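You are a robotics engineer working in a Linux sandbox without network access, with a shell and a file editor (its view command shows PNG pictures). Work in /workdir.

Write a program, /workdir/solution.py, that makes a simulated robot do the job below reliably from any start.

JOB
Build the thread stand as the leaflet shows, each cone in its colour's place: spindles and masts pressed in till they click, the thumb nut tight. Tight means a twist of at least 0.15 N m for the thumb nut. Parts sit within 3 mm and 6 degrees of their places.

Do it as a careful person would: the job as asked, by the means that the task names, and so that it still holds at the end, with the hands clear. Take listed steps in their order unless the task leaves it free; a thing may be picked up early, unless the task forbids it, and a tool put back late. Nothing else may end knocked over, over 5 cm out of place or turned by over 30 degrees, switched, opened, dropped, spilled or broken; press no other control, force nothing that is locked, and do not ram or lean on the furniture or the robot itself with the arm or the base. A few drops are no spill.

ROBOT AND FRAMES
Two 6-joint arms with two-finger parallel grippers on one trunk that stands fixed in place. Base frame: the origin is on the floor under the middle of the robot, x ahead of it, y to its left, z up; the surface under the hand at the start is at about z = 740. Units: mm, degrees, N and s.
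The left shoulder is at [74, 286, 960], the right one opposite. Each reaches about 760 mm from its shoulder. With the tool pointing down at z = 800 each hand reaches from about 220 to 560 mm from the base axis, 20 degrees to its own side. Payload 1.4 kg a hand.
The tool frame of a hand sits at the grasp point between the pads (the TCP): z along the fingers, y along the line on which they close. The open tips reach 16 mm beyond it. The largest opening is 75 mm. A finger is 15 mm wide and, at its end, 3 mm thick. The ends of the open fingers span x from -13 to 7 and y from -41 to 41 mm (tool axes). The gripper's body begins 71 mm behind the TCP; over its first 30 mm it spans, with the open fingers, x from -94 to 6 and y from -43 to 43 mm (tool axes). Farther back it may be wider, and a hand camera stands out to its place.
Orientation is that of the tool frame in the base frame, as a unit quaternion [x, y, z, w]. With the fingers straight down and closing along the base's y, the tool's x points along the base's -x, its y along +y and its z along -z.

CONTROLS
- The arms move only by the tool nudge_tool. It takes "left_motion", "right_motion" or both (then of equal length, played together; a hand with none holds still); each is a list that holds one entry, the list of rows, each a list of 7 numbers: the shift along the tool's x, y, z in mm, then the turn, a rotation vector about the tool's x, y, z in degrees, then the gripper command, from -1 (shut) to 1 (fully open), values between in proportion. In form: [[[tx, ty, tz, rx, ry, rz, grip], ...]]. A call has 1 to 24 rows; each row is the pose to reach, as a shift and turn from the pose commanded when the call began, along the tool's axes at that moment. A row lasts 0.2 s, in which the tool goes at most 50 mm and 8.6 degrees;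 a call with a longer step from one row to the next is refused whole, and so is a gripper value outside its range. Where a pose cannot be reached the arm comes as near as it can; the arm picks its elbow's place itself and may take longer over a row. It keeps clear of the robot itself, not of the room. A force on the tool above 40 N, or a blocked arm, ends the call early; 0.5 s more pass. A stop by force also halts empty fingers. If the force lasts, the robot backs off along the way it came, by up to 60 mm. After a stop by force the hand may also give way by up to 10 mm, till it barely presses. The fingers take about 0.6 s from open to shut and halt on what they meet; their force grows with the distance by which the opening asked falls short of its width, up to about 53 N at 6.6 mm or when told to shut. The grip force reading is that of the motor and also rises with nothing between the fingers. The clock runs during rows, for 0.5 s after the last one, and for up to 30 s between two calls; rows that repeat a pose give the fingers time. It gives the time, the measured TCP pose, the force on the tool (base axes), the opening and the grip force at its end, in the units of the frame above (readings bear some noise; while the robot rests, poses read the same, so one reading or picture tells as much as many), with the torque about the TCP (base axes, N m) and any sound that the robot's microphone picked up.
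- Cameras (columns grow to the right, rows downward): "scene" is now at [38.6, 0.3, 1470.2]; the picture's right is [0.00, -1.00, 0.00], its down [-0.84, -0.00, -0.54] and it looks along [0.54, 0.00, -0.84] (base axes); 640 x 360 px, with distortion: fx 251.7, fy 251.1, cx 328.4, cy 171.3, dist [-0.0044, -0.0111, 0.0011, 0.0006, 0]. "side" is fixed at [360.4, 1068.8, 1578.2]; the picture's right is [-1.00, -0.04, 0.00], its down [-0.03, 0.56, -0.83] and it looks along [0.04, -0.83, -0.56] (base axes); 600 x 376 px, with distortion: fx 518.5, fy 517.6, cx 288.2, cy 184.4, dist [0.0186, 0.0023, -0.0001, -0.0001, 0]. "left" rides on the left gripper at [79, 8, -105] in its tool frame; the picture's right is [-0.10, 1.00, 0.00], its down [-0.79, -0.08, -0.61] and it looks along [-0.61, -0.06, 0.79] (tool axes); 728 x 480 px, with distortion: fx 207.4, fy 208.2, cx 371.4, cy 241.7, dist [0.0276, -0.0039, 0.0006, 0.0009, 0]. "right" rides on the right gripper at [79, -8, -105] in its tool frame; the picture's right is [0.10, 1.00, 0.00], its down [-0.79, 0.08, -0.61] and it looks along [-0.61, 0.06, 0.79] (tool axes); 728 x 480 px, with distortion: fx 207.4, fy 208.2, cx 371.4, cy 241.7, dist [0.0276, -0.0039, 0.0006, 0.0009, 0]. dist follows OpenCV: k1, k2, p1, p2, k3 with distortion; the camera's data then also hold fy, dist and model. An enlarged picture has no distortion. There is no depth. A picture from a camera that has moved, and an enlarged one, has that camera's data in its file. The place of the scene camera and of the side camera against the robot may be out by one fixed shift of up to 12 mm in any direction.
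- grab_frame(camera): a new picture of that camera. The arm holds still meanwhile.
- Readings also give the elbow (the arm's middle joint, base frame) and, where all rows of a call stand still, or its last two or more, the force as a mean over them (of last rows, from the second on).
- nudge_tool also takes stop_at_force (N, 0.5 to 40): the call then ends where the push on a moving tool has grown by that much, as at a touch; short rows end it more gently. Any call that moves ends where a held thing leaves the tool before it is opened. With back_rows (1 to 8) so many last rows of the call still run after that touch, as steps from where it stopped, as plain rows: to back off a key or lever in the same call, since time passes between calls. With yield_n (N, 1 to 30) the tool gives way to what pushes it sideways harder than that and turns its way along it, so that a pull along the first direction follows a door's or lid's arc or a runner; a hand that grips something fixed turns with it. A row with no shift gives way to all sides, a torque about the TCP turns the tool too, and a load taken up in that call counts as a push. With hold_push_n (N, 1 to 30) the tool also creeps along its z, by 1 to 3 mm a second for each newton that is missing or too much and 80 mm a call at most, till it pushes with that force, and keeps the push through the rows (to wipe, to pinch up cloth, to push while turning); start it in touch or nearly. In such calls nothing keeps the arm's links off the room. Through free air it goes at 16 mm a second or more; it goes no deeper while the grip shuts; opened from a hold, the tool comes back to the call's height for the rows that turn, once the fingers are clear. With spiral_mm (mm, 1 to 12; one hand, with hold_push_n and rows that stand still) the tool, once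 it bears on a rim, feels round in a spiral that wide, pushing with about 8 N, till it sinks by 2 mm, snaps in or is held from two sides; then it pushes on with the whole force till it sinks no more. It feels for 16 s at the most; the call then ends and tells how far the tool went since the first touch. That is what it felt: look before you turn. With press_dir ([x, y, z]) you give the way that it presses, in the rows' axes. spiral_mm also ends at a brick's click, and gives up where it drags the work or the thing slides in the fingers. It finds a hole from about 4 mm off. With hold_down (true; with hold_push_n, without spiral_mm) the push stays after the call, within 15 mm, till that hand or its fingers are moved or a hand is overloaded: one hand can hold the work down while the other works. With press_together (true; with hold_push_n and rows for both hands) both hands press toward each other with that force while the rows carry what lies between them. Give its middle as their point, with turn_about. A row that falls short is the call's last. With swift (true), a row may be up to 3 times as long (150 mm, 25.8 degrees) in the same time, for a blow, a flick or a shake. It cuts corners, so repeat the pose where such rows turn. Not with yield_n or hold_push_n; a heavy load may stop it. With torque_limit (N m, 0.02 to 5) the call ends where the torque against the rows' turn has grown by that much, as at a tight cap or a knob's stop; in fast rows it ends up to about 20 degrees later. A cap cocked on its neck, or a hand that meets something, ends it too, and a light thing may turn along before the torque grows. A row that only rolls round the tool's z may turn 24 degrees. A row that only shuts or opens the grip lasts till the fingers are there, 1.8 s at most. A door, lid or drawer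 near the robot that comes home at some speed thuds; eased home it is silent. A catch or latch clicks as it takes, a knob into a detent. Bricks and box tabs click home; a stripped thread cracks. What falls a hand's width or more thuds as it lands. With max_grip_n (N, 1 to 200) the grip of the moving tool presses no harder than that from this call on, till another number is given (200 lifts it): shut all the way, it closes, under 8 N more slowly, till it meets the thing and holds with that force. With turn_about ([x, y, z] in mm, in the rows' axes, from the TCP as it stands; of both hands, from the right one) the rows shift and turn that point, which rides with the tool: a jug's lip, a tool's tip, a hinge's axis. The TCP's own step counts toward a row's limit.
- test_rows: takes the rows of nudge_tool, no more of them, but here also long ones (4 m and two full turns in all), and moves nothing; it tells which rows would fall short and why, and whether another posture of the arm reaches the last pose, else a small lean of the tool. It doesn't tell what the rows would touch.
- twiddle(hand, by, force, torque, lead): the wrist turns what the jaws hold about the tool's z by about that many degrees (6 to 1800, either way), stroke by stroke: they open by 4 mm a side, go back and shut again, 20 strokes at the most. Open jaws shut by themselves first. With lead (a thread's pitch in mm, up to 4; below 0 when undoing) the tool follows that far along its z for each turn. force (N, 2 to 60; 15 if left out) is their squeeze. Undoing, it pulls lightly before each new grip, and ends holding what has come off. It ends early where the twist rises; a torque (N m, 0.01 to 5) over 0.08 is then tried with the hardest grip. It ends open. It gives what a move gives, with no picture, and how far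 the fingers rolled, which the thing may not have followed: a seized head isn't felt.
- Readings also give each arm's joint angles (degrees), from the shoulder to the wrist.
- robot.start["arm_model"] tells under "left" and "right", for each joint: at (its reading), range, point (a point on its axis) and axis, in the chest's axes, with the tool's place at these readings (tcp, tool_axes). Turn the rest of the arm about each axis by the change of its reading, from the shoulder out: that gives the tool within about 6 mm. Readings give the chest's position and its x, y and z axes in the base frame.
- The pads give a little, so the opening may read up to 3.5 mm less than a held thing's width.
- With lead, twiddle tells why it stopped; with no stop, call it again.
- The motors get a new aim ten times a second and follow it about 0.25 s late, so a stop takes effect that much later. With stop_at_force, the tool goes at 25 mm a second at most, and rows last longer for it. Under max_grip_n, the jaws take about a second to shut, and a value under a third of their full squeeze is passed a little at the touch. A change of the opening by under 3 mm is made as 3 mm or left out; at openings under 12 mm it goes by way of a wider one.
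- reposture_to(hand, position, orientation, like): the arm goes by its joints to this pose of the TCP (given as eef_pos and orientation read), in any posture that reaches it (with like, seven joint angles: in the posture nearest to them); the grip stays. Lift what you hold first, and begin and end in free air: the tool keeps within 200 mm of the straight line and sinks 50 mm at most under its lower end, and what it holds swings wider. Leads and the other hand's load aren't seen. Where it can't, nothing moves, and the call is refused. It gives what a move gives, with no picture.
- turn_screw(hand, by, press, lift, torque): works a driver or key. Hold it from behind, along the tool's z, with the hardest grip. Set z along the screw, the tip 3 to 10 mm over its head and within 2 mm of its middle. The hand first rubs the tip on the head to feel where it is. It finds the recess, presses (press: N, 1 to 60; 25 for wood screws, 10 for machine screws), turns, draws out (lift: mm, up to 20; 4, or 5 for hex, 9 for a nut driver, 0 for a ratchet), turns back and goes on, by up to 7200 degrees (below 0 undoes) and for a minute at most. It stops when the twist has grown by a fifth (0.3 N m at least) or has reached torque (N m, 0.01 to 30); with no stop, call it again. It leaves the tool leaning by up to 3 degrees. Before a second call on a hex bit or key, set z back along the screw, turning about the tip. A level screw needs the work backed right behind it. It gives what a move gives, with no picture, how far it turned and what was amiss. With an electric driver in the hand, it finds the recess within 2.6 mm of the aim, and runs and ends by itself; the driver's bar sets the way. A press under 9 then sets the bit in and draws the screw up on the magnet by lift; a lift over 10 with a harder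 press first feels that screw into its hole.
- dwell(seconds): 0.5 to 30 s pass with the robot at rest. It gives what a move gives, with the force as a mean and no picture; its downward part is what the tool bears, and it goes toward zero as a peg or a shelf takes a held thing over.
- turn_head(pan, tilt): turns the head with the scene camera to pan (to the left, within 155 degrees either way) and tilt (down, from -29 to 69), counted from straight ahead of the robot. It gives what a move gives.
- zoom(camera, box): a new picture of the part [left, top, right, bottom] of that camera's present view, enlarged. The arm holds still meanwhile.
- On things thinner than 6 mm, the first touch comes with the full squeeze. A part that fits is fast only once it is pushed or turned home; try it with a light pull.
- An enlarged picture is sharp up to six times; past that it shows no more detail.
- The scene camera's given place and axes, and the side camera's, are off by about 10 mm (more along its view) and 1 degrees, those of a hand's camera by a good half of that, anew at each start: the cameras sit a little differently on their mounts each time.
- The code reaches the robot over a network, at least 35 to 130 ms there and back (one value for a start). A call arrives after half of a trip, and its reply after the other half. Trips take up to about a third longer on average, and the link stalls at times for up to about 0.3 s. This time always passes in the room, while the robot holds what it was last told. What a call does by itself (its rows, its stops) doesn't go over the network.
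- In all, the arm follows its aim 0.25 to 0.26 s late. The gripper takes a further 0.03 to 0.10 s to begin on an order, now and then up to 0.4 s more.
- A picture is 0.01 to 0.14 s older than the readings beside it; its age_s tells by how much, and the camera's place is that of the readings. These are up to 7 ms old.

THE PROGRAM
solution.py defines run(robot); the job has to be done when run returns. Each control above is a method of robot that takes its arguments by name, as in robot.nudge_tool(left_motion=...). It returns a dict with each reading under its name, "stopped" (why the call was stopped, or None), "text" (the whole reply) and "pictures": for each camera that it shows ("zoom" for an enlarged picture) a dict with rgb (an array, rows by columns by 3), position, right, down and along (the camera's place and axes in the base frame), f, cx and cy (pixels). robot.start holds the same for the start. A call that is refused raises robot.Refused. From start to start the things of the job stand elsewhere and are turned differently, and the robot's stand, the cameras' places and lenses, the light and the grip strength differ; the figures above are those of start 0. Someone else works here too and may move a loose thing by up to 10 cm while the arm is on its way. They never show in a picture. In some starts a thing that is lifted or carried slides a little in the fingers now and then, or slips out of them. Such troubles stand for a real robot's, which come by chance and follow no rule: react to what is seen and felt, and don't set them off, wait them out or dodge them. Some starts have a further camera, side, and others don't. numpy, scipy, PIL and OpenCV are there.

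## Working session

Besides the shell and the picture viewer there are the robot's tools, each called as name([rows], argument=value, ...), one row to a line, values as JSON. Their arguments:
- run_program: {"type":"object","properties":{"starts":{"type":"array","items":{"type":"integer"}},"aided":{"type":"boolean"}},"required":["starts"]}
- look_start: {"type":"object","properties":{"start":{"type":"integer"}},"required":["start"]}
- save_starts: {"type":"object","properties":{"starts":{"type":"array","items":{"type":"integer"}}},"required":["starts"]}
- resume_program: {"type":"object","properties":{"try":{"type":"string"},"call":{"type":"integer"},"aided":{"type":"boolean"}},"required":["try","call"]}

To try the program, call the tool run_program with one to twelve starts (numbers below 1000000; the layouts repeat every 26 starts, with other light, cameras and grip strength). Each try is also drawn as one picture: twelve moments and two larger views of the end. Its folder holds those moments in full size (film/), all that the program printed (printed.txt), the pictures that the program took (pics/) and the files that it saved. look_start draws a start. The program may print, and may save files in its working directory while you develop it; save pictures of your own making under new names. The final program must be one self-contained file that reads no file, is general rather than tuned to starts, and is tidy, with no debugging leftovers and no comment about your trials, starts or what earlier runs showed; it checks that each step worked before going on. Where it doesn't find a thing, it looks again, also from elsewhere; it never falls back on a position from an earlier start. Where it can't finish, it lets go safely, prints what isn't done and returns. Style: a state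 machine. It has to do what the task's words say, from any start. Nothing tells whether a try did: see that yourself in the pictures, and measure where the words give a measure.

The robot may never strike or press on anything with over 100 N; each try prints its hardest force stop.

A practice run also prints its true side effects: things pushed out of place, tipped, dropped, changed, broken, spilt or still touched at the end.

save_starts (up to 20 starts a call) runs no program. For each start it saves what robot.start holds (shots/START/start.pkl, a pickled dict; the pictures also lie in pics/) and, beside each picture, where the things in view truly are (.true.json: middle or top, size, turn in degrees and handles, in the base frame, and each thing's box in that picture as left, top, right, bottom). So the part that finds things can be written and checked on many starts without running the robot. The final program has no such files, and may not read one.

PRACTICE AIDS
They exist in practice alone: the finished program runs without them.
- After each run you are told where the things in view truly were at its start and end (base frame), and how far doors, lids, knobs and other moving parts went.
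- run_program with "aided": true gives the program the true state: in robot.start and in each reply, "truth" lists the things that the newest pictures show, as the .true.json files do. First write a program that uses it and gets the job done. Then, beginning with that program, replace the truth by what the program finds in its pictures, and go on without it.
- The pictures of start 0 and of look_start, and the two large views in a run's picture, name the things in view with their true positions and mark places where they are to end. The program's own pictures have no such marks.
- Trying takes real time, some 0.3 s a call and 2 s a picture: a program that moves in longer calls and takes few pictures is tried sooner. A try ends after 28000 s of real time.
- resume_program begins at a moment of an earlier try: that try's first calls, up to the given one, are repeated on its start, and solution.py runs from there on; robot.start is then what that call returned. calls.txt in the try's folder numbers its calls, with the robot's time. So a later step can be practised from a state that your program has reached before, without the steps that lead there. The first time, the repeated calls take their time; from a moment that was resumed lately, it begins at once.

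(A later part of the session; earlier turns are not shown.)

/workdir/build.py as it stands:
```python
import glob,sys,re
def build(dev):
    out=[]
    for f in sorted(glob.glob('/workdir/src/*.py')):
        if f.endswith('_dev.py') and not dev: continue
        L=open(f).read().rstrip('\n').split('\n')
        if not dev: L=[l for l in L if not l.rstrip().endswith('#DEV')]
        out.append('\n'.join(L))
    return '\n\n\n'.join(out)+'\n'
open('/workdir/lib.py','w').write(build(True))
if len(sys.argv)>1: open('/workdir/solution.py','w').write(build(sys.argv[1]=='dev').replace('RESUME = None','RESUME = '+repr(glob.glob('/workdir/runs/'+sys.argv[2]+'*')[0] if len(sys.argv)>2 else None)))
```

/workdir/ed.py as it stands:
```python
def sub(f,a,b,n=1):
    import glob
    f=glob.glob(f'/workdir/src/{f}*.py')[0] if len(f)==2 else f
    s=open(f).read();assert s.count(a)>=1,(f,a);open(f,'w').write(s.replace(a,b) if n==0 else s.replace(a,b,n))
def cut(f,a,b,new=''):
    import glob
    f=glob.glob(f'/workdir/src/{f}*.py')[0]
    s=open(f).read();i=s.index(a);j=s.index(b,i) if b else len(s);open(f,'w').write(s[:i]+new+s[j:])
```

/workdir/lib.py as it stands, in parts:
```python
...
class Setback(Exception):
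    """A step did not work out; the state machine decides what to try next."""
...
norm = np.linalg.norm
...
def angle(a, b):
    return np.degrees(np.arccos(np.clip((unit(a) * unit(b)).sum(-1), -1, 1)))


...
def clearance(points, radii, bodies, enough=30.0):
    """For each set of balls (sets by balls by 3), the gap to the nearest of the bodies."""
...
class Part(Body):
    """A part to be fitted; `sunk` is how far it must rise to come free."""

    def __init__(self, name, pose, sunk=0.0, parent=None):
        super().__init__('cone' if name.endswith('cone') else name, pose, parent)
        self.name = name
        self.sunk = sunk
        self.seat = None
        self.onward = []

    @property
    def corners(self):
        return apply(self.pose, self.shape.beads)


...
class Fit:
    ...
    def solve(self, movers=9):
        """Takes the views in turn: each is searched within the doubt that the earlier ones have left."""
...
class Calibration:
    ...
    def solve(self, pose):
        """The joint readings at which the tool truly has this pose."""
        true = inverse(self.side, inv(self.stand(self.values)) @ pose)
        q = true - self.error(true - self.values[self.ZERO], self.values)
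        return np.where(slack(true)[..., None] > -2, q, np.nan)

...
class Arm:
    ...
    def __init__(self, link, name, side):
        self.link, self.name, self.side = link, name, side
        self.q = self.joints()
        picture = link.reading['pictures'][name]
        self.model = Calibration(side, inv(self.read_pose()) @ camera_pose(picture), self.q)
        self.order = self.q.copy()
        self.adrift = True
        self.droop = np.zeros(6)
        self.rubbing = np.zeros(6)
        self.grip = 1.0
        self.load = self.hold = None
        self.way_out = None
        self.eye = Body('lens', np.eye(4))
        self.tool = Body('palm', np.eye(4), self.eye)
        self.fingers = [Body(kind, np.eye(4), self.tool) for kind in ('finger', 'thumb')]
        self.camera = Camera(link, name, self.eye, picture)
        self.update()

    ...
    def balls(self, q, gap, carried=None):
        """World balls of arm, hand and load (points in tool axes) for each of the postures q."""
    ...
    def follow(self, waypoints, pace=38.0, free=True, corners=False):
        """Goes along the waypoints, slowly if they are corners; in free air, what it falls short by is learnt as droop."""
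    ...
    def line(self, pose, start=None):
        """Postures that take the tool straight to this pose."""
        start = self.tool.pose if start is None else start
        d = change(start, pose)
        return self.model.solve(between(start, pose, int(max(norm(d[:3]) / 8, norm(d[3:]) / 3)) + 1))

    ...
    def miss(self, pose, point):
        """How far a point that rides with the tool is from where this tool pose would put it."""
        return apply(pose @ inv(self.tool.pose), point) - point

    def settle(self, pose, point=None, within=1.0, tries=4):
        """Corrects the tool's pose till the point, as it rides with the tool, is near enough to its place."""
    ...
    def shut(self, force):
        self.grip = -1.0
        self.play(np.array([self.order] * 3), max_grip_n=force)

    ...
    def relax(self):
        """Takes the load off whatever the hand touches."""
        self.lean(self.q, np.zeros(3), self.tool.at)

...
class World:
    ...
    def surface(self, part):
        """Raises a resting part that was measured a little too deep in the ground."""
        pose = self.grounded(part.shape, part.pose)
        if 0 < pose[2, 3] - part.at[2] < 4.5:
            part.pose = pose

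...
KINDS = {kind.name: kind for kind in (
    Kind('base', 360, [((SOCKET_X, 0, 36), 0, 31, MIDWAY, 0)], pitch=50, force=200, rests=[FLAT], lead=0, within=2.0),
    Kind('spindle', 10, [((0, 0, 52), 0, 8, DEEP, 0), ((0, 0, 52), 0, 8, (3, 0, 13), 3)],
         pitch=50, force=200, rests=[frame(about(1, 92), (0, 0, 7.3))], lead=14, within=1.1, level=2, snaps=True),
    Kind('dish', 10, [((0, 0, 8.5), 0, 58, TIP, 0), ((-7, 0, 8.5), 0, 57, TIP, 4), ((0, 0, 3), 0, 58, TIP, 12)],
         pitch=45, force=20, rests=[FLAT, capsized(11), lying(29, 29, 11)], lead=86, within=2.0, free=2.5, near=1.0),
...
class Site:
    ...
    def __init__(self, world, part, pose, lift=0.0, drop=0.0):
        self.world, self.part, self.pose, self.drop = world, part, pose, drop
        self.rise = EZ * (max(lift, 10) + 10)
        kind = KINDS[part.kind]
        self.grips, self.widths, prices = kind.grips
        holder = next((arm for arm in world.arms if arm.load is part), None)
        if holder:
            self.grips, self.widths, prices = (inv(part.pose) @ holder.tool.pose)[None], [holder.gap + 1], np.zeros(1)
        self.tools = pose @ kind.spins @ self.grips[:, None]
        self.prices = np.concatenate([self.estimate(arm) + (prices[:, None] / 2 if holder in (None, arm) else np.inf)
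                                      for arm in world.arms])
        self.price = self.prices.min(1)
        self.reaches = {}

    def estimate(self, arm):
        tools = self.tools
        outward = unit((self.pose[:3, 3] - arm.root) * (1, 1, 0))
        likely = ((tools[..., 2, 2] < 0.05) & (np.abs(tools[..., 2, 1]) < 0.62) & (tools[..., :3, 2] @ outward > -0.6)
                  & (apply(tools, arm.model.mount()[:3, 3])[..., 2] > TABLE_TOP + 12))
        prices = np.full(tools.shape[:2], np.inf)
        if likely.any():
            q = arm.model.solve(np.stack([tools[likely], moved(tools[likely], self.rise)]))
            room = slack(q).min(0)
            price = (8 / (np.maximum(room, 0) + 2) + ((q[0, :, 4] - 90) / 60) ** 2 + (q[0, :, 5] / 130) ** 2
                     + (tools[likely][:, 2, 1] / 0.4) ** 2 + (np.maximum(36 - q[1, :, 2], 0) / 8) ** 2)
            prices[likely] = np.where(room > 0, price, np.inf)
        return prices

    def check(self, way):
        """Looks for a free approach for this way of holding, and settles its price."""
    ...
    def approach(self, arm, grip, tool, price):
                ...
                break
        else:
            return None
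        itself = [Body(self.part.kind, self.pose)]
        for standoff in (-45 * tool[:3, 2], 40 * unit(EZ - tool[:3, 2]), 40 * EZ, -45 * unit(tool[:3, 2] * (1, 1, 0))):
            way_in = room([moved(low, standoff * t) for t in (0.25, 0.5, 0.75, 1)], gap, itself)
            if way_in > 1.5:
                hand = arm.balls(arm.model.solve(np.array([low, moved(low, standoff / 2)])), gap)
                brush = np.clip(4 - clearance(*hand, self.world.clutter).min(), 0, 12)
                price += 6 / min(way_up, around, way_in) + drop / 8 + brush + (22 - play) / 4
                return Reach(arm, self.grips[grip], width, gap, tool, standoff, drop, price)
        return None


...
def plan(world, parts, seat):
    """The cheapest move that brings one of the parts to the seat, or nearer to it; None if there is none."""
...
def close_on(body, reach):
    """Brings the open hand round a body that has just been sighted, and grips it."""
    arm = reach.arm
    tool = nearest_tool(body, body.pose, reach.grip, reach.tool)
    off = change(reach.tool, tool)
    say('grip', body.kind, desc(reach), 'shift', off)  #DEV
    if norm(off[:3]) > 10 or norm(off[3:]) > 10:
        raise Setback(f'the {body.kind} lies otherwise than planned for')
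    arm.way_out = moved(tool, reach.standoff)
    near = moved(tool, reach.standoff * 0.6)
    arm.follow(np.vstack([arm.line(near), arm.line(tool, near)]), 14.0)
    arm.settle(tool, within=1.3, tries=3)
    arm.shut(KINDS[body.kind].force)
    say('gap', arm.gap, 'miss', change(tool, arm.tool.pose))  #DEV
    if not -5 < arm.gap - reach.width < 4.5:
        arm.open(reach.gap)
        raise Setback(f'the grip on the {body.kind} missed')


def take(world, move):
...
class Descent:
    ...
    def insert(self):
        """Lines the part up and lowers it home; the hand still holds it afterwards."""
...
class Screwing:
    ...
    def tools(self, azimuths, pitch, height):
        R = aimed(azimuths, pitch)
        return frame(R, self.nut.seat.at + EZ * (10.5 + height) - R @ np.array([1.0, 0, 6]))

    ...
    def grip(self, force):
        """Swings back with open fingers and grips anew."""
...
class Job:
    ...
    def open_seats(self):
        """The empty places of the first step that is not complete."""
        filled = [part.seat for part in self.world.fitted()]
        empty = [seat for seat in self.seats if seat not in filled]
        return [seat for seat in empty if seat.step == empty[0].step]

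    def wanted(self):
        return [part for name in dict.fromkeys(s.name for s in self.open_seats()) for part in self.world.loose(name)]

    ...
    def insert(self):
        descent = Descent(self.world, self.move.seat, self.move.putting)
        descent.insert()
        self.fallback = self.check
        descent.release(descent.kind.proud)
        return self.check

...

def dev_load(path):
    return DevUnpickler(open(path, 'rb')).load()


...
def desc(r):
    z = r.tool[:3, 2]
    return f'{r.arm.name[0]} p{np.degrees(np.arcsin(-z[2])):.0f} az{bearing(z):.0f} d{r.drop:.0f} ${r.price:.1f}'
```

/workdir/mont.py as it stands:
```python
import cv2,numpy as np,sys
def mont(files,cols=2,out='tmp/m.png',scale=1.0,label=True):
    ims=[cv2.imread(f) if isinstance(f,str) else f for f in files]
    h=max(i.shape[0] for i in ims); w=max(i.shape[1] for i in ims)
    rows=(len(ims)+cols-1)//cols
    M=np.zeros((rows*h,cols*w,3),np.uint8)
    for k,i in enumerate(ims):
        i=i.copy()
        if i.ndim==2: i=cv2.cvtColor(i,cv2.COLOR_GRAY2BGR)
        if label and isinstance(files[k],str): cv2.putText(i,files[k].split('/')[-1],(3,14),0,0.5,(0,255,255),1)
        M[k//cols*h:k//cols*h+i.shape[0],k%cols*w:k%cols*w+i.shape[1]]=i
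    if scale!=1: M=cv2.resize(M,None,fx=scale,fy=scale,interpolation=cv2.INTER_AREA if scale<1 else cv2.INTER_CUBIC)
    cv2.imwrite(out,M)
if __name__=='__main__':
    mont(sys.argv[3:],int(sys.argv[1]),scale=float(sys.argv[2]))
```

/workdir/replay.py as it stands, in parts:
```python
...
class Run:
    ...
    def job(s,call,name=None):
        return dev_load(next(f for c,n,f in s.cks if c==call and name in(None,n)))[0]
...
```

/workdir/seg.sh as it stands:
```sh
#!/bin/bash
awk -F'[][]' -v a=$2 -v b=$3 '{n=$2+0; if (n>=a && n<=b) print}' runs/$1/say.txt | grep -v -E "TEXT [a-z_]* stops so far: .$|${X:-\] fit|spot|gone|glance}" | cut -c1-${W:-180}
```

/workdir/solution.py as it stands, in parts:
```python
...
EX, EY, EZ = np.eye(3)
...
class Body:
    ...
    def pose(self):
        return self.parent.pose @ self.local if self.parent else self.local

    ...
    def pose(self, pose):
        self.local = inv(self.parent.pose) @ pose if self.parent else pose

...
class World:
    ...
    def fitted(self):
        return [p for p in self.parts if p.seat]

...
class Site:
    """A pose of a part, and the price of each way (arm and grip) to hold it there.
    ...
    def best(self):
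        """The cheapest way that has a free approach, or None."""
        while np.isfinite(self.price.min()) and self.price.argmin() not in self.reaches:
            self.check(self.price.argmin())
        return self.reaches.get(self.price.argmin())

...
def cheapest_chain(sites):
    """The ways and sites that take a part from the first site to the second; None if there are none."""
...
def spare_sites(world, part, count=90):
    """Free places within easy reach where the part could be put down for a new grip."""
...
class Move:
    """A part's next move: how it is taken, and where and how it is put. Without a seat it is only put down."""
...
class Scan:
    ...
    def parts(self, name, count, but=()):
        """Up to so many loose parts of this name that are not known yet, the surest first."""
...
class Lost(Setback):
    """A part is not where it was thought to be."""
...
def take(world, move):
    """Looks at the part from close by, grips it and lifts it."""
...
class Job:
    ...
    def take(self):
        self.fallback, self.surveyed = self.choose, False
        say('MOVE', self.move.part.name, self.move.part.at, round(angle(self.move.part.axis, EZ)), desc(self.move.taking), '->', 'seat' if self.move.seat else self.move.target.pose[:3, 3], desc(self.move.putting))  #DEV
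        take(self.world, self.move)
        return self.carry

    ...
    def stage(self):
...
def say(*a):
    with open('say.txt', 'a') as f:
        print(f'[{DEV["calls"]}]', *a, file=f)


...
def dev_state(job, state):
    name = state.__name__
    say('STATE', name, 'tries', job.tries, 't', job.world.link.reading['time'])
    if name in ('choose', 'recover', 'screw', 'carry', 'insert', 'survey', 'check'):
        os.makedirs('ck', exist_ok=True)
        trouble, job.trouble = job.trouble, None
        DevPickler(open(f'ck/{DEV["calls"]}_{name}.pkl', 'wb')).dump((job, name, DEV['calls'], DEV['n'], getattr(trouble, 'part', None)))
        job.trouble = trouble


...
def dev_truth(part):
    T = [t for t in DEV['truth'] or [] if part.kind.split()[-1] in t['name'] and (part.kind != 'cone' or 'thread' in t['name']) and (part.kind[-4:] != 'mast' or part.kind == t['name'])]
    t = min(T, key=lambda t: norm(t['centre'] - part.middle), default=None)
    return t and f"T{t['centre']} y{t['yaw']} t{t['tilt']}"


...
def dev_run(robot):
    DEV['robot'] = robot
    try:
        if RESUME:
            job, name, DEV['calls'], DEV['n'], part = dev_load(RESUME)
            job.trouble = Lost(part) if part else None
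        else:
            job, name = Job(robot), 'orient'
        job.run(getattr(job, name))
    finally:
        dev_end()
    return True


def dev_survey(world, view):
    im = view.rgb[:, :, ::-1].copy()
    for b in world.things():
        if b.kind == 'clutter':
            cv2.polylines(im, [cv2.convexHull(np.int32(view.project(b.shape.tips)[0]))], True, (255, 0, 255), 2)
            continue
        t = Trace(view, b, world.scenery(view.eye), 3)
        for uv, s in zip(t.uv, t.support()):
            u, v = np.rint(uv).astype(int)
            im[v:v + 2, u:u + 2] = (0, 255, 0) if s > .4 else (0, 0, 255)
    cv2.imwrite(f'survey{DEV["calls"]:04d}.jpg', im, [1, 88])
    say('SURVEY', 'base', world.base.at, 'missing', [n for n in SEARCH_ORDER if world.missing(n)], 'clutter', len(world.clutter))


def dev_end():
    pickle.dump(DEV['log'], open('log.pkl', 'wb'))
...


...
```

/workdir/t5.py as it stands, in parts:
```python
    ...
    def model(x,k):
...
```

```bash
cd /workdir && for a in "215 346 362" "216 122 150" "217 312 352" "222 308 322"; do set -- $a; echo "=== $1"; ./seg.sh 034_start$1 $2 $3 | grep -v "^\[[0-9]*\] fit" | cut -c1-170; done
```

```text
=== 215
[347] measured cone [0.79, 0.8] 0
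[347] grip cone l p57 az-23 d0 $17.9 shift [ 2.72  2.02 -3.78 -0.07 -0.07 -0.74]
[352] gap 0.7 miss [16.98  5.88 20.54  1.48 -5.51 -0.62]
[353] TROUBLE Setback('the grip on the cone missed')
[353] STATE recover tries 2 t 599.7
[355] STATE choose tries 2 t 603.4
[356] STATE survey tries 2 t 603.4
=== 216
[123] gap 57.2 miss [-1.86  0.27 -0.67 -0.28  0.1  -0.06]
[124] STATE carry tries 1 t 222.8
[125] measured dish [0.83, 0.83, 0.32, 0.14] 0
[125] in hand True [-0.45 -0.79 -1.21 -0.51  0.37  0.47] 57.2
[125] STATE insert tries 1 t 222.8
[128] measured dish [0.85, 0.85, 0.38, 0.22] 0
[129] aligned 1 [-1.02  3.44 -5.74 -0.25 -0.12 -0.13] [  0.42  -0.12  88.56  -0.21  -0.21 -28.98]
[131] glided [ -0.12   0.88   1.94  -0.27  -0.   -29.08]
[132] push 0.9 1.4 0.0 [  0.08   1.11   1.34   0.02  -0.15 -28.91] [-2.5 -2.6  0.8]
[133] push 1.5 1.3 2.0 [  0.61   0.79   0.87  -0.35   0.2  -28.75] [-3.2 -2.7  0.5]
[136] STATE check tries 1 t 247.6
[137] measured dish [0.9, 0.9] 0
[137] SEATED dish True [2.06 2.99 2.33] 5.7 yaw -28.6 247.6 T[501.0, -47.0, 777.0] y52.0 t6
[137] TROUBLE Setback('the dish does not sit in its place')
[137] STATE recover tries 2 t 247.6
[138] STATE choose tries 2 t 249.7
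[139] STATE take tries 3 t 249.7
[139] MOVE dish [485.76 -67.43 771.34] 6 r p49 az16 d0 $1.1 -> seat r p45 az19 d0 $1.1
[141] measured dish [0.91, 0.91] 0
[141] grip dish r p49 az16 d0 $1.1 shift [ 0.36  0.07 -0.01 -0.03 -0.08 -0.46]
[143] gap 56.5 miss [ 0.62  0.78  1.56 -0.04 -0.31  0.17]
[144] STATE carry tries 3 t 265.0
[145] measured dish [0.83, 0.83, 0.37, 0.27] 0
[145] in hand True [ 3.35  1.2   1.85 -1.68  2.93 -0.49] 56.5
[145] STATE insert tries 3 t 265.0
[147] measured dish [0.84, 0.85, 0.39, 0.2] 0
[149] aligned 1 [ 1.02 -0.65 -6.87  0.09 -0.22  0.31] [  0.12   0.03  88.36   0.24   0.04 -28.16]
=== 217
[312] measured cone [0.75, 0.75] 0
[312] grip cone l p33 az10 d0 $0.8 shift [ 1.17 -1.49  0.63  0.15  0.27 -0.12]
[315] gap 43.0 miss [-1.76  0.1  -0.86  0.26  0.36 -0.13]
[316] STATE carry tries 1 t 638.1
[317] measured cone [0.77, 0.77, 0.5, 0.29] 0
[317] in hand True [ 0.09 -0.05 -1.64 -0.19  0.79 -0.08] 43.0
[317] STATE insert tries 1 t 638.1
[322] measured cone [0.76, 0.76, 0.77, 0.5] 0
[324] aligned 1 [ 1.51  0.74 -1.58 -1.7  -0.44  0.05] [ -1.1    0.79  84.04   0.09   0.32 -40.03]
[326] glided [  1.52  -2.23   6.48  -0.17  -0.91 -40.13]
[327] push 0.9 3.5 0.0 [  1.08  -1.08   6.39  -0.1   -0.52 -39.77] [-0.6  0.7  1.1]
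[328] push 1.5 6.4 2.0 [  0.24   1.49   6.67  -0.12   0.51 -40.14] [-1.7 -0.5  0.2]
[329] push 1.5 6.7 3.5 [  1.23   0.65   6.52  -0.11   0.43 -40.  ] [-1.4  0.1 -0.5]
[330] push 1.5 6.5 5.0 [  2.24   0.27   6.88  -0.25   0.34 -40.2 ] [-1.4  0.   0.2]
[331] TROUBLE Setback('the navy cone does not go into its place')
[331] STATE recover tries 2 t 679.8
[333] STATE carry tries 2 t 684.9
[334] measured cone [0.75, 0.75, 0.76, 0.46] 0
[334] in hand True [-5.21  3.09  9.22 -1.37  0.86 -0.37] 39.7
[334] STATE insert tries 2 t 684.9
[336] measured cone [0.73, 0.73, 0.47, 0.36] 0
[337] aligned 1 [-1.13  0.38 -8.25 -0.45 -0.31 -0.42] [ -0.09   0.08  85.32   0.04  -0.01 -41.1 ]
[339] glided [  3.72  -1.87   4.03  -0.16  -1.07 -41.15]
[340] push 0.9 3.0 0.0 [  2.98  -2.05   4.5   -0.28  -0.72 -40.79] [ 1.9 -0.9 -0.6]
[341] push 1.5 4.5 2.0 [  2.43   0.29   2.9    0.02   0.1  -41.04] [-0.1 -1.2 -0.2]
[344] STATE check tries 2 t 705.3
[345] measured cone [0.88, 0.87] 0
[345] SEATED navy cone True [-0.76  2.13 -0.35] 0.4 yaw -41.0 705.3 T[500.0, 37.0, 825.0] y35.0 t0
[345] STATE choose tries 0 t 705.3
[346] STATE take tries 1 t 705.3
[346] MOVE yellow cone [671.86 238.66 768.3 ] 95 l p45 az-2 d0 $4.0 -> [380.81 134.23 776.8 ] l p45 az57 d0 $4.9
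[348] measured cone [0.6, 0.6] 0
[348] grip cone l p45 az-2 d0 $4.0 shift [10.51  2.87 -2.57  0.17 -1.5   2.89]
[348] TROUBLE Setback('the cone lies otherwise than planned for')
[348] STATE recover tries 2 t 718.0
[349] STATE choose tries 2 t 720.1
[350] STATE take tries 3 t 720.1
[350] MOVE yellow cone [682.26 238.9  768.12] 93 l p42 az-8 d0 $4.3 -> [356.29 171.97 776.8 ] l p45 az-92 d0 $4.6
[352] measured cone [0.55, 0.55] 0
[352] grip cone l p42 az-8 d0 $4.3 shift [-0.06 -3.97 -4.71  0.02  1.42 -2.6 ]
=== 222
[308] aligned 1 [-0.15  0.97 -6.29 -0.1  -0.42  0.66] [ 0.56  0.   85.17  0.2   0.06  9.88]
[310] glided [-0.52  0.29 -0.02 -0.09 -0.14 10.01]
[313] STATE check tries 1 t 621.1
[314] measured cone [0.83, 0.84] 0
[314] SEATED navy cone True [-1.72  1.57 -0.46] 0.0 yaw 10.0 621.1 T[549.0, 35.0, 825.0] y-173.0 t0
[314] STATE choose tries 0 t 621.1
[315] STATE take tries 1 t 621.1
[315] MOVE yellow cone [742.51 336.74 768.3 ] 95 l p36 az-8 d0 $6.9 -> [406.78  82.06 776.8 ] l p37 az46 d0 $7.6
[317] measured cone [0.69, 0.66] 0
[317] grip cone l p36 az-8 d0 $6.9 shift [ 5.51 -1.97 -3.61  0.55  2.77 -3.7 ]
[317] TROUBLE Setback('the left arm cannot reach')
[317] STATE recover tries 2 t 633.4
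[319] STATE choose tries 2 t 637.1
[320] STATE take tries 3 t 637.1
[320] MOVE yellow cone [748.13 335.62 765.34] 97 l p38 az-5 d0 $7.9 -> [406.03 460.28 767.8 ] l p37 az-37 d0 $7.4
[322] measured cone [0.7, 0.65] 0
[322] grip cone l p38 az-5 d0 $7.9 shift [ 0.57  0.06 -0.39  0.52  0.85  3.27]
```

```bash
cd /workdir && ./seg.sh 034_start215 338 385 | grep -v "^\[[0-9]*\] fit" | cut -c1-170 | head -50; python3 - <<'E'
from replay import *
r=Run('034_start215')
for k in range(346,356):
    c,a,rep,_=r.log[k-1];print(k,c,rep.get('left_eef_pos'),rep.get('left_ft_force'),rep.get('left_finger_gap'))
print({k:v.split('/')[-1] for k,v in r.pics.items() if 340<k<385})
E
```

```text
[338] push 0.9 0.1 0.0 [-0.61  0.71 -0.79  0.11  0.11  1.89] [ 1.6 -1.3  1.4]
[341] STATE check tries 1 t 572.6
[342] measured holder [0.89, 0.89] 0
[342] SEATED holder True [-0.23  0.51 -0.41] 0.1 yaw 2.6 572.6 T[529.0, -111.0, 795.0] y90.0 t0
[342] STATE choose tries 0 t 572.6
[343] STATE take tries 1 t 572.6
[343] MOVE pink cone [604.74 441.31 768.28] 94 l p57 az-23 d0 $17.9 -> seat l p10 az-32 d0 $3.8
[347] measured cone [0.79, 0.8] 0
[347] grip cone l p57 az-23 d0 $17.9 shift [ 2.72  2.02 -3.78 -0.07 -0.07 -0.74]
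[352] gap 0.7 miss [16.98  5.88 20.54  1.48 -5.51 -0.62]
[353] TROUBLE Setback('the grip on the cone missed')
[353] STATE recover tries 2 t 599.7
[355] STATE choose tries 2 t 603.4
[356] STATE survey tries 2 t 603.4
[373] SURVEY base [528.28 -35.78 749.01] missing [] clutter 5
[373] STATE choose tries 2 t 607.0
[373] STATE take tries 3 t 607.0
[373] MOVE pink cone [633.53 436.26 768.31] 94 l p54 az56 d0 $5.7 -> [406.65 194.99 776.8 ] l p60 az-91 d0 $4.7
[376] measured cone [0.75, 0.75] 0
[376] grip cone l p54 az56 d0 $5.7 shift [ 3.16  2.4  -3.47  0.05  0.22 -0.49]
[381] gap 41.6 miss [ 0.79  0.01 -0.01 -0.09 -0.   -0.02]
[382] STATE carry tries 3 t 632.9
[383] measured cone [0.76, 0.75, 0.75, 0.21] 0
[383] in hand True [-0.21 -2.04  0.41 -0.43  0.02 -0.14] 41.6
[383] STATE stage tries 3 t 632.9
346 zoom None None None
347 grab_frame None None None
348 nudge_tool [605.5, 523.2, 794.5] [-3.2, 0.0, 5.6] 68.6
349 nudge_tool [609.9, 523.1, 794.8] [1.8, 5.5, 8.1] 68.3
350 nudge_tool [610.0, 522.8, 794.4] [-3.4, 1.2, 8.6] 68.3
351 nudge_tool [610.5, 522.6, 794.0] [-2.7, 0.5, 8.9] 68.3
352 nudge_tool [623.4, 524.3, 794.6] [-1.4, -0.3, 6.0] 0.7
353 nudge_tool [628.6, 521.7, 795.1] [0.3, 1.3, 5.9] 68.0
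354 dwell [628.4, 521.7, 795.1] [0.4, 0.2, 6.0] 68.0
355 nudge_tool [582.7, 523.3, 795.0] [-0.6, -0.4, -0.4] 68.3
{342: '383_zoom.png', 343: '384_zoom.png', 346: '387_zoom.png', 347: '388_left.png', 356: '398_zoom.png', 358: '400_zoom.png', 359: '401_zoom.png', 360: '402_zoom.png', 361: '403_zoom.png', 362: '404_zoom.png', 363: '405_zoom.png', 364: '406_zoom.png', 365: '407_zoom.png', 366: '408_zoom.png', 367: '409_zoom.png', 368: '410_zoom.png', 369: '411_zoom.png', 370: '412_zoom.png', 371: '413_zoom.png', 372: '414_zoom.png', 373: '415_zoom.png', 375: '418_zoom.png', 376: '419_left.png', 383: '426_zoom.png'}
```

```bash
cd /workdir && python3 - <<'E'
from replay import *
r=Run('034_start215')
a=cv2.imread(r.pics[347])[::-1,::-1];b=cv2.imread(r.pics[376])[::-1,::-1]
def crop(f): return cv2.resize(cv2.imread(r.dir+'/'+f)[330:730,250:857],(728,480))
S=sorted(glob.glob(r.dir+'/survey*'));print(S)
cv2.imwrite('tmp/m.png',np.vstack([np.hstack([a,b]),np.hstack([crop(S[0].split('/')[-1]),crop('survey0373.jpg')])]))
E
```

```text
['/workdir/runs/034_start215/survey0024.jpg', '/workdir/runs/034_start215/survey0205.jpg', '/workdir/runs/034_start215/survey0270.jpg', '/workdir/runs/034_start215/survey0314.jpg', '/workdir/runs/034_start215/survey0373.jpg', '/workdir/runs/034_start215/survey0550.jpg', '/workdir/runs/034_start215/survey0839.jpg']
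```

View /workdir/tmp/m.png

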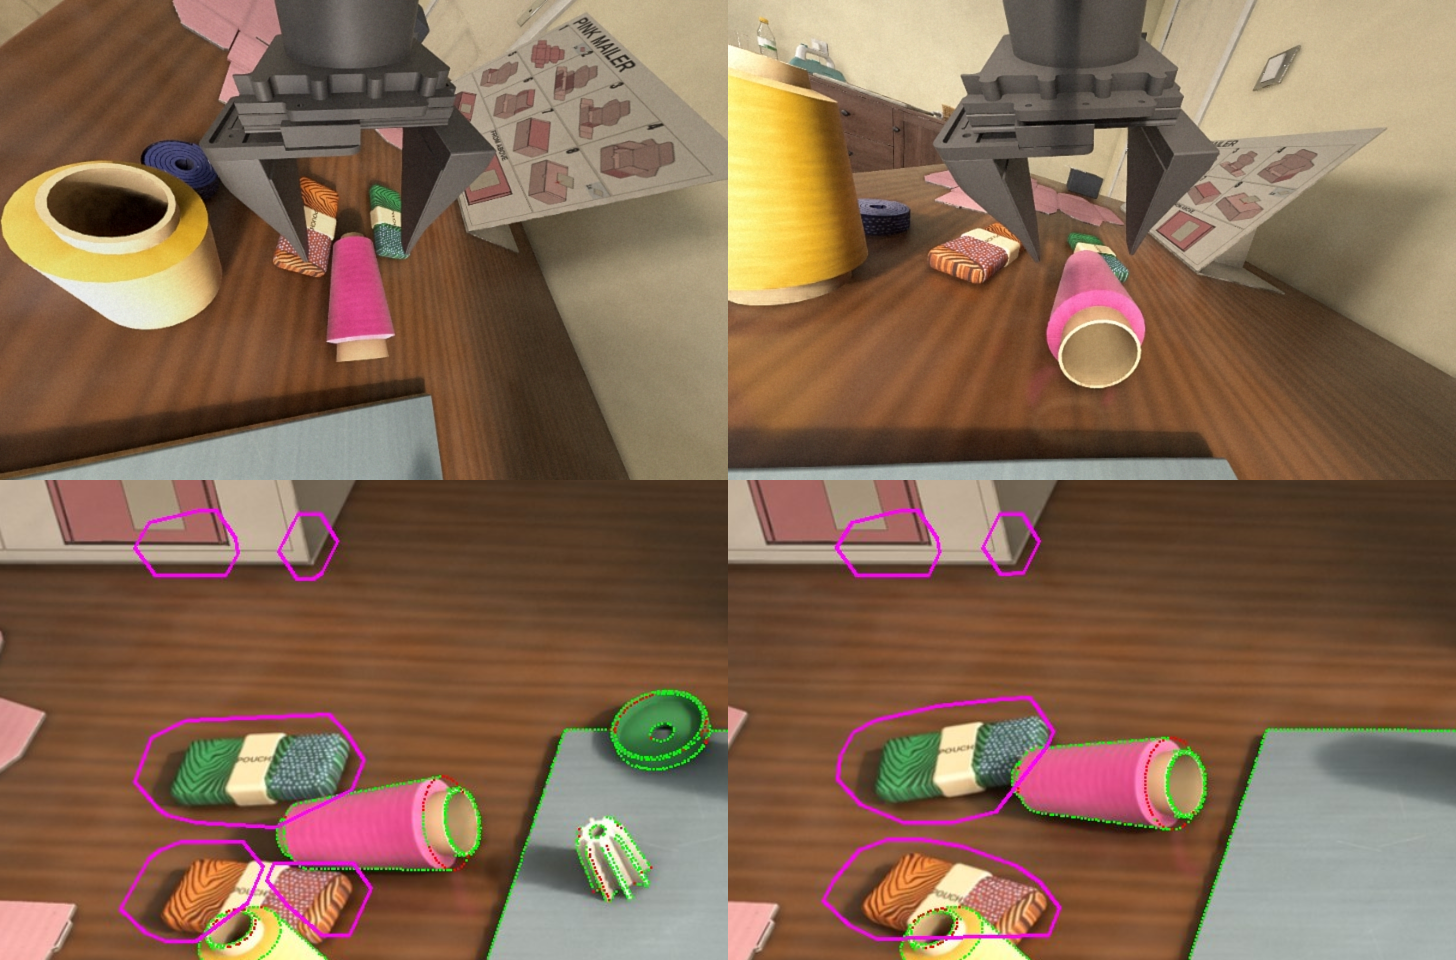

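```bash
cd /workdir && python3 - <<'E'
from ed import *
sub('55',"brush = np.clip(4 - clearance(*hand, self.world.clutter).min(), 0, 12)","brush = 2 * max(4 - clearance(*hand, self.world.clutter).min(), 0)")
sub('55',"""                                      for arm in world.arms])
        self.price = self.prices.min(1)
""","""                                      for arm in world.arms])
        for tool in part.missed:
            alike = (norm(self.tools[..., :3, 3] - tool[:3, 3], axis=-1) < 15) & (angle(self.tools[..., :3, 2], tool[:3, 2]) < 25)
            self.prices += 12 * np.tile(alike, (2, 1))
        self.price = self.prices.min(1)
""")
sub('25',"""        self.onward = []
""","""        self.onward = []
        self.missed = []
""")
sub('25','''"""A part to be fitted; `sunk` is how far it must rise to come free."""''','''"""A part to be fitted; `sunk` is how far it must rise to come free, `missed` the tool poses that failed to grip it."""''')
E
grep -n "Site(" src/*.py | cut -c1-140; grep -h "^\[[0-9]*\] gap" runs/03[124]_*/say.txt | python3 -c "
import sys,re,numpy as np
M=np.array([[float(x) for x in re.findall(r'-?\d+\.?\d*',l.split('miss')[1])][:3] for l in sys.stdin]);n=np.linalg.norm(M,axis=1);print(len(n),np.sort(n)[-15:].round(1))"
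```

```text
src/55_plan.py:220:    return [Site(world, part, pose, drop=6 if part.parent else 0) for pose in poses]
src/55_plan.py:225:    return Site(world, part, seat.pose, kind.lead, kind.drop)
src/55_plan.py:242:    ends = [[Site(world, part, part.pose, part.sunk), seat_site(world, part, seat)] for part in parts if part.name == sea
src/55_plan.py:258:            if not Site(without, part, part.pose, part.sunk).best():
src/55_plan.py:260:            source = Site(world, neighbour, neighbour.pose, neighbour.sunk)
src/60_steps.py:326:    reach = Site(world, base, base.pose).best()
668 [ 3.6  3.6  3.7  3.7  3.8  3.8  3.9  3.9  4.   4.2  4.4  4.4  6.3 25.4
 27.3]
```

```bash
cd /workdir && python3 - <<'E'
from ed import *
sub('60',"""    arm.settle(tool, within=1.3, tries=3)
    arm.shut(KINDS[body.kind].force)
""","""    if norm(arm.miss(tool, arm.tool.at)) > 14 or not (arm.settle(tool, within=1.3, tries=3) or arm.settle(tool, within=8, tries=0)):
        raise Setback(f'something keeps the hand from the {body.kind}')
    arm.shut(KINDS[body.kind].force)
""")
E
grep -H "^\[[0-9]*\] gap" runs/03[124]_*/say.txt | python3 -c "
import sys,re,numpy as np
for l in sys.stdin:
    if np.linalg.norm([float(x) for x in re.findall(r'-?\d+\.?\d*',l.split('miss')[1])][:3])>6: print(l.strip())"
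```

```text
runs/031_start85/say.txt:[335] gap 0.0 miss [12.89  4.8  21.33  0.57 -4.92 -0.36]
runs/034_start215/say.txt:[352] gap 0.7 miss [16.98  5.88 20.54  1.48 -5.51 -0.62]
runs/034_start221/say.txt:[377] gap 45.3 miss [-0.96 -2.07 -5.86 -0.29  0.53 -0.06]
```

```bash
cd /workdir && python3 - <<'E'
from ed import *
sub('60',"""    arm.follow(np.vstack([arm.line(near), arm.line(tool, near)]), 14.0)
    if norm(arm.miss(tool, arm.tool.at)) > 14 or not (arm.settle(tool, within=1.3, tries=3) or arm.settle(tool, within=8, tries=0)):
        raise Setback(f'something keeps the hand from the {body.kind}')
""","""    arm.missed.append(reach.tool)
    arm.follow(np.vstack([arm.line(near), arm.line(tool, near)]), 14.0)
    arm.settle(tool, within=1.3, tries=3)
    if norm(arm.miss(tool, arm.tool.at)) > 9:
        arm.relax()
        raise Setback(f'something keeps the hand from the {body.kind}')
""")
sub('60',"""        raise Setback(f'the grip on the {body.kind} missed')
""","""        raise Setback(f'the grip on the {body.kind} missed')
    arm.missed.clear()
""")
sub('55',"""        for tool in part.missed:
            alike = (norm(self.tools[..., :3, 3] - tool[:3, 3], axis=-1) < 15) & (angle(self.tools[..., :3, 2], tool[:3, 2]) < 25)
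            self.prices += 12 * np.tile(alike, (2, 1))
""","")
sub('55',"""            prices[likely] = np.where(room > 0, price, np.inf)
""","""            prices[likely] = np.where(room > 0, price, np.inf)
        for tool in arm.missed:
            prices += 10 * (norm(tools[..., :3, 3] - tool[:3, 3], axis=-1) + angle(tools[..., :3, 2], tool[:3, 2]) / 2 < 18)
""")
sub('25',"""        self.missed = []
""","")
sub('25','''"""A part to be fitted; `sunk` is how far it must rise to come free, `missed` the tool poses that failed to grip it."""''','''"""A part to be fitted; `sunk` is how far it must rise to come free."""''')
sub('45',"""        self.load = self.hold = None
""","""        self.load = self.hold = None
        self.missed = []
""")
sub('95',"def dev_load(path):","Arm.missed = []\n\n\ndef dev_load(path):")
E
python3 build.py; cat > tmp/g6.py <<'E'
import sys,time;sys.path.insert(0,'/workdir')
from replay import *
for run,c in (('034_start215',342),('031_start85',None)):
    r=Run(run)
    c=c or max(k for k,n,f in r.cks if n=='choose' and k<335)
    j=r.job(c,'choose');w=j.world
    for p in j.wanted(): w.surface(p)
    for rep in range(2):
        t=time.time();m=next(filter(None,(plan(w,j.wanted(),s) for s in j.open_seats())))
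        a=m.taking.arm;hand=a.balls(a.model.solve(np.array([m.taking.tool])),m.taking.gap)
        print(run,c,m.part.name,desc(m.taking),m.taking.grip[:3,3].round(),m.taking.gap,desc(m.putting),m.seat is not None,round(m.price,1),'clutter',clearance(*hand,w.clutter),round(time.time()-t,1))
        a.missed=[m.taking.tool]
E
python3 tmp/g6.py
```

```text
034_start215 342 pink cone l p69 az-16 d0 $6.6 [-9.  0. 21.] 75.0 l p83 az97 d0 $5.4 False 30.2 clutter [4.59] 4.3
034_start215 342 pink cone l p67 az68 d0 $7.3 [ 8.  0. 15.] 75.0 l p70 az-101 d0 $6.7 False 32.2 clutter [30.] 5.4
031_start85 326 pink cone l p70 az5 d0 $7.0 [-9.  0. 20.] 75.0 l p90 az-83 d0 $6.1 False 31.3 clutter [5.42] 4.8
031_start85 326 pink cone l p60 az75 d0 $7.4 [ 7.  0. 14.] 75.0 l p62 az-101 d0 $6.8 False 32.4 clutter [25.88] 5.3
```

```bash
cd /workdir && python3 - <<'E'
from ed import *
sub('95',"""            job.trouble = Lost(part) if part else None
""","""            job.trouble = Lost(part) if part else None
            if CAPSIZE: dev_capsize(job)
            if STOP: job.done = len(job.world.fitted()) + STOP
""")
sub('95',"RESUME = None\n","RESUME = None\nCAPSIZE = False\nSTOP = 0\n")
sub('95',"""    name = state.__name__
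""","""    name = state.__name__
    if len(job.world.fitted()) >= getattr(job, 'done', 99): raise SystemExit
""")
sub('95',"""    finally:
        dev_end()""","""    except SystemExit:
        pass
    finally:
        dev_end()""")
sub('95',"def dev_survey(","""def dev_capsize(job):
    world = job.world
    part = job.wanted()[0]
    kind = KINDS[part.kind]
    cap = next(r for r in kind.rests if r[2, 2] < -0.9)
    for _ in range(2):
        kind.snaps = True
        sites = spare_sites(world, part)
        kind.snaps = False
        goals = [Site(world, part, s.pose @ cap) for s in sites if s.pose[2, 2] > 0.9]
        goal = next(g for g in goals if g.best())
        chain = cheapest_chain([Site(world, part, part.pose), goal] + [s for s in sites if s.pose[2, 2] < 0.5])
        job.move = Move(part, chain, None)
        try:
            job.take(); job.stage()
        except Setback as e:
            say('CAPSIZE trouble', e)
            break
        say('CAPSIZE', part.at, angle(part.axis, EZ), dev_truth(part))
    world.parts.remove(part)
    job.surveyed = False


def dev_survey(""")
E
python3 build.py dev 034_start215/ck/342_choose && sed -i 's/^STOP = 0/STOP = 2/' solution.py && grep -n "^RESUME\|^STOP\|^CAPSIZE" solution.py; ls runs/034_start213/ck | grep choose | sort -n | tr '\n' ' '; grep MOVE runs/034_start213/say.txt | cut -c1-60
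```

```text
2758:RESUME = '/workdir/runs/034_start215/ck/342_choose.pkl'
2759:CAPSIZE = False
2760:STOP = 2
43_choose.pkl 71_choose.pkl 105_choose.pkl 137_choose.pkl 155_choose.pkl 180_choose.pkl 202_choose.pkl 226_choose.pkl 249_choose.pkl 276_choose.pkl 307_choose.pkl 327_choose.pkl 346_choose.pkl 366_choose.pkl 401_choose.pkl 428_choose.pkl 453_choose.pkl 481_choose.pkl 509_choose.pkl 695_choose.pkl [43] MOVE spindle [ 379.47 -409.72  752.8 ] 0 r p50 az-18 d0
[72] MOVE spindle [ 377.42 -299.47  752.8 ] 0 l p43 az-59 d0
[106] MOVE spindle [ 378.41 -354.59  752.8 ] 0 r p58 az-8 d0
[138] MOVE dish [377.89 -19.99 749.05] 0 r p45 az40 d0 $1.1 
[156] MOVE dish [669.74 289.46 740.08] 0 l p52 az30 d0 $1.6 
[181] MOVE dish [351.95 370.72 740.02] 0 l p38 az-43 d0 $2.3
[203] MOVE holder [ 411.98 -118.23  749.04] 0 l p45 az-59 d0
[249] MOVE holder [563.78 152.3  749.04] 0 l p52 az-22 d0 $0
[277] MOVE holder [408.69 252.1  749.06] 0 r p37 az85 d0 $2.
[308] MOVE pink cone [339.95 249.06 749.7 ] 2 r p39 az88 d0 
[328] MOVE navy cone [491.96  91.6  749.35] 1 l p39 az-19 d0
[347] MOVE yellow cone [568.95 306.76 749.98] 3 l p30 az11 d
[367] MOVE black mast [ 452.48 -308.03  752.  ] 0 r p42 az2 
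[402] MOVE silver mast [ 453.99 -383.07  752.  ] 0 r p42 az2
[429] MOVE guide [ 628.8  -394.41  749.66] 0 r p53 az-3 d0 $
[454] MOVE collar [ 380.9  -474.82  757.  ] 0 r p45 az-40 d0
[482] MOVE nut [ 321.23 -439.83  746.1 ] 43 r p80 az177 d0 $
```

resume_program(try="034_start215", call=342, aided=true)

```text
start 215: the program ran to its end; ended at 681 s after 58 calls; force stops 0; side effects: none; picture: runs/035_start215/film.png
truly, at the start (base frame, mm): cone dish middle [689.0, 355.0, 754.0], turned 95.0 degrees; cone holder middle [548.0, 177.0, 771.0], turned 27.0 degrees; navy thread cone middle [640.0, 206.0, 801.0], turned -59.0 degrees; cone dish middle [475.0, 279.0, 754.0], turned 162.0 degrees; cone holder middle [388.0, -7.0, 771.0], turned 89.0 degrees; pink thread cone middle [603.0, 505.0, 762.0], turned -176.0 degrees; cone dish middle [456.0, 71.0, 754.0], turned -154.0 degrees; cone holder middle [577.0, 356.0, 771.0], turned 121.0 degrees; yellow thread cone middle [475.0, 500.0, 792.0], turned -125.0 degrees; thread guide middle [695.0, -331.0, 757.0], turned -163.0 degrees; spacer collar middle [430.0, -365.0, 761.0], turned -90.0 degrees; spindle middle [430.0, -190.0, 802.0], turned -90.0 degrees; spindle middle [430.0, -245.0, 802.0], turned -90.0 degrees; spindle middle [430.0, -300.0, 802.0], turned -90.0 degrees; black mast middle [505.0, -200.0, 818.0], turned -90.0 degrees; silver mast middle [505.0, -275.0, 826.0], turned -90.0 degrees
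truly, at the end (base frame, mm): cone dish middle [529.0, -112.0, 774.0], turned 54.0 degrees; cone holder middle [531.0, -26.0, 795.0], turned 10.0 degrees; navy thread cone middle [532.0, 58.0, 825.0], turned -71.0 degrees; cone dish middle [532.0, 58.0, 774.0], turned 149.0 degrees; cone holder middle [532.0, 58.0, 795.0], turned 110.0 degrees; pink thread cone middle [532.0, -26.0, 825.0], turned 27.0 degrees; cone dish middle [530.0, -27.0, 774.0], turned -166.0 degrees; cone holder middle [529.0, -111.0, 795.0], turned 90.0 degrees; yellow thread cone middle [475.0, 500.0, 792.0], turned -125.0 degrees; thread guide middle [695.0, -331.0, 757.0], turned -163.0 degrees; spacer collar middle [430.0, -365.0, 761.0], turned -90.0 degrees; spindle middle [531.0, -27.0, 805.0], turned -73.0 degrees; spindle middle [533.0, 58.0, 805.0], turned -52.0 degrees; spindle middle [529.0, -112.0, 805.0], turned -78.0 degrees; black mast middle [505.0, -200.0, 818.0], turned -90.0 degrees; silver mast middle [505.0, -275.0, 826.0], turned -90.0 degrees
```

```bash
cd /workdir && grep "MOVE\|gap\|in hand" runs/035_start215/say.txt | cut -c1-130; python3 build.py dev 034_start213/ck/137_choose && sed -i 's/^STOP = 0/STOP = 3/; s/^CAPSIZE = False/CAPSIZE = True/' solution.py; grep "MOVE nut" runs/034_start21[245]/say.txt | cut -c1-110
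```

```text
[343] MOVE pink cone [604.74 441.31 768.28] 94 l p69 az-16 d0 $6.6 -> [404.96 294.38 776.8 ] l p83 az97 d0 $5.4
[350] gap 52.5 miss [0.54 0.19 0.41 0.17 0.27 0.2 ]
[352] in hand True [-0.4   1.48  0.42  0.77  0.13  1.23] 52.5
[363] MOVE pink cone [412.97 293.37 777.19] 94 l p52 az82 d0 $1.5 -> seat l p32 az-32 d0 $0.7
[367] gap 43.2 miss [ 0.17  1.4  -1.21  0.32  0.02 -0.28]
[369] in hand True [-0.11 -0.15 -0.64 -0.06  0.06 -0.61] 43.2
[382] MOVE navy cone [638.42 196.15 749.11] 0 l p40 az-10 d0 $0.7 -> seat l p40 az-22 d0 $0.7
[387] gap 44.2 miss [ 1.41 -0.15  0.45  0.09 -0.27 -0.19]
[389] in hand True [-0.02  0.23  0.51  0.65  1.54 -0.07] 44.2
runs/034_start212/say.txt:[515] MOVE nut [ 360.76 -513.33  740.01] 0 r p45 az-50 d0 $1.0 -> seat r p45 az31 d0
runs/034_start214/say.txt:[508] MOVE nut [ 315.77 -133.78  751.98] 91 l p80 az-79 d0 $5.0 -> seat l p-0 az-31 
runs/034_start215/say.txt:[602] MOVE nut [ 383.83 -273.51  749.09] 0 r p37 az40 d0 $2.2 -> seat r p37 az28 d0 
```

resume_program(try="034_start213", call=137, aided=true)

```text
start 213: the program ran to its end; ended at 562 s after 190 calls; force stops 0; side effects: none; picture: runs/036_start213/film.png
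truly, at the start (base frame, mm): cone dish middle [368.0, 380.0, 745.0], turned 106.0 degrees; cone holder middle [422.0, 260.0, 771.0], turned -176.0 degrees; navy thread cone middle [500.0, 98.0, 801.0], turned 73.0 degrees; cone dish middle [684.0, 293.0, 745.0], turned -74.0 degrees; cone holder middle [418.0, -110.0, 771.0], turned -61.0 degrees; pink thread cone middle [350.0, 256.0, 801.0], turned -76.0 degrees; cone dish middle [386.0, -11.0, 754.0], turned 28.0 degrees; cone holder middle [575.0, 158.0, 771.0], turned 23.0 degrees; yellow thread cone middle [578.0, 309.0, 801.0], turned 84.0 degrees; thread guide middle [598.0, -388.0, 757.0], turned -94.0 degrees; spacer collar middle [380.0, -465.0, 761.0], turned -90.0 degrees; spindle middle [380.0, -290.0, 802.0], turned -90.0 degrees; spindle middle [380.0, -345.0, 802.0], turned -90.0 degrees; spindle middle [380.0, -400.0, 802.0], turned -90.0 degrees; black mast middle [455.0, -300.0, 818.0], turned -90.0 degrees; silver mast middle [455.0, -375.0, 826.0], turned -90.0 degrees
truly, at the end (base frame, mm): cone dish middle [500.0, -185.0, 774.0], turned -152.0 degrees; cone holder middle [422.0, 260.0, 771.0], turned -176.0 degrees; navy thread cone middle [500.0, 98.0, 801.0], turned 73.0 degrees; cone dish middle [500.0, -15.0, 774.0], turned -143.0 degrees; cone holder middle [418.0, -110.0, 771.0], turned -61.0 degrees; pink thread cone middle [350.0, 256.0, 801.0], turned -76.0 degrees; cone dish middle [500.0, -100.0, 774.0], turned 9.0 degrees; cone holder middle [575.0, 158.0, 771.0], turned 23.0 degrees; yellow thread cone middle [578.0, 309.0, 801.0], turned 84.0 degrees; thread guide middle [598.0, -388.0, 757.0], turned -94.0 degrees; spacer collar middle [380.0, -465.0, 761.0], turned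 -90.0 degrees; spindle middle [500.0, -15.0, 805.0], turned -70.0 degrees; spindle middle [500.0, -185.0, 805.0], turned -69.0 degrees; spindle middle [500.0, -100.0, 805.0], turned -52.0 degrees; black mast middle [455.0, -300.0, 818.0], turned -90.0 degrees; silver mast middle [455.0, -375.0, 826.0], turned -90.0 degrees
Trying again, because the dish is not where it was last seen.
Trying again, because the dish is not where it was last seen.
```

```bash
cd /workdir; grep "MOVE\|CAPSIZE\|TROUBLE\|SEATED\|gap\|in hand\|spot dish\|SURVEY" runs/036_start213/say.txt | cut -c1-150
```

```text
[137] MOVE dish [351.95 370.72 739.99] 0 l p38 az-43 d0 $2.3 -> [379.61  80.88 778.  ] l p53 az71 d0 $1.7
[144] gap 57.2 miss [ 1.1   1.03  1.11  0.03  0.03 -0.01]
[156] CAPSIZE [369.54  82.31 777.25] 89.7938854951235 T[378.0, 86.0, 777.0] y-18.0 t90
[156] MOVE dish [369.54  82.31 777.25] 90 l p45 az-106 d0 $10.7 -> [373.48  99.19 760.  ] l p45 az-41 d0 $9.8
[161] gap 55.4 miss [ 0.61 -0.88 -1.29 -0.15  0.36  0.07]
[173] CAPSIZE [374.71  98.21 759.1 ] 179.81629534273642 T[384.0, 107.0, 754.0] y155.0 t180
[174] MOVE dish [377.89 -19.99 749.05] 0 r p45 az40 d0 $1.1 -> seat r p45 az21 d0 $1.1
[182] gap 55.9 miss [ 0.97  1.1   0.69  0.26 -0.36  0.16]
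[184] in hand True [ 1.23  0.99  0.64  0.3  -0.43 -0.32] 55.9
[196] SEATED dish True [ 0.86 -0.17 -0.62] 0.1 yaw -19.6 386.7 T[500.0, -100.0, 774.0] y9.0 t0
[197] MOVE dish [669.74 289.46 740.08] 0 l p52 az30 d0 $1.6 -> seat l p52 az-39 d0 $1.1
[203] gap 55.9 miss [ 1.04  0.35  0.88  0.11 -0.09 -0.26]
[205] in hand True [-0.82 -0.29  0.28 -0.   -0.07 -0.37] 55.9
[219] SEATED dish True [-0.27  0.   -0.29] 0.0 yaw -70.4 435.6 T[500.0, -15.0, 774.0] y-143.0 t0
[240] spot dish [376.  98. 749.] 0.88 1.03 [372.66  97.53 749.  ] 0.0
[240] SURVEY base [ 494.34 -106.35  749.  ] missing [] clutter 6
[240] MOVE dish [372.66  97.53 749.08] 0 r p45 az50 d0 $1.1 -> seat r p45 az11 d0 $1.1
[243] TROUBLE Lost('the dish is not where it was last seen')
[266] spot dish [376.  98. 749.] 0.88 0.83 [373.38  97.58 760.  ] 180.0
[266] spot dish [590. 528. 749.] 0.45 0.0 [0. 0. 0.] 0.0
[266] SURVEY base [ 494.34 -106.35  749.  ] missing [] clutter 6
[266] MOVE dish [373.38  97.58 760.06] 180 l p45 az-39 d0 $9.8 -> [391.29  64.14 778.  ] l p44 az63 d0 $10.5
[270] gap 55.4 miss [ 0.81 -0.12 -1.57 -0.12 -0.07  0.12]
[272] in hand True [ 0.63 -0.34 -1.76  0.04  0.06  0.46] 55.4
[284] TROUBLE Lost('the dish is not where it was last seen')
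[307] spot dish [396.  34. 749.] 0.9 1.08 [390.04  33.13 749.  ] 0.0
[307] SURVEY base [ 494.32 -106.5   749.  ] missing [] clutter 6
[307] MOVE dish [390.04  33.13 749.03] 0 r p45 az41 d0 $1.1 -> seat r p45 az11 d0 $1.1
[312] gap 56.1 miss [ 1.27 -0.17 -1.45  0.2  -0.21  0.4 ]
[314] in hand True [ 0.63  0.42 -1.37  0.2  -0.36 -0.41] 56.1
[327] SEATED dish True [ 0.14 -0.13 -0.39] 0.1 yaw -28.5 562.2 T[500.0, -185.0, 774.0] y-152.0 t0
```

```bash
cd /workdir && ls runs/034_start215/ck | grep "^60._choose"; python3 build.py dev 034_start215/ck/601_choose && sed -i 's/^STOP = 0/STOP = 1/; s/^CAPSIZE = False/CAPSIZE = True/' solution.py
```

```text
601_choose.pkl
```

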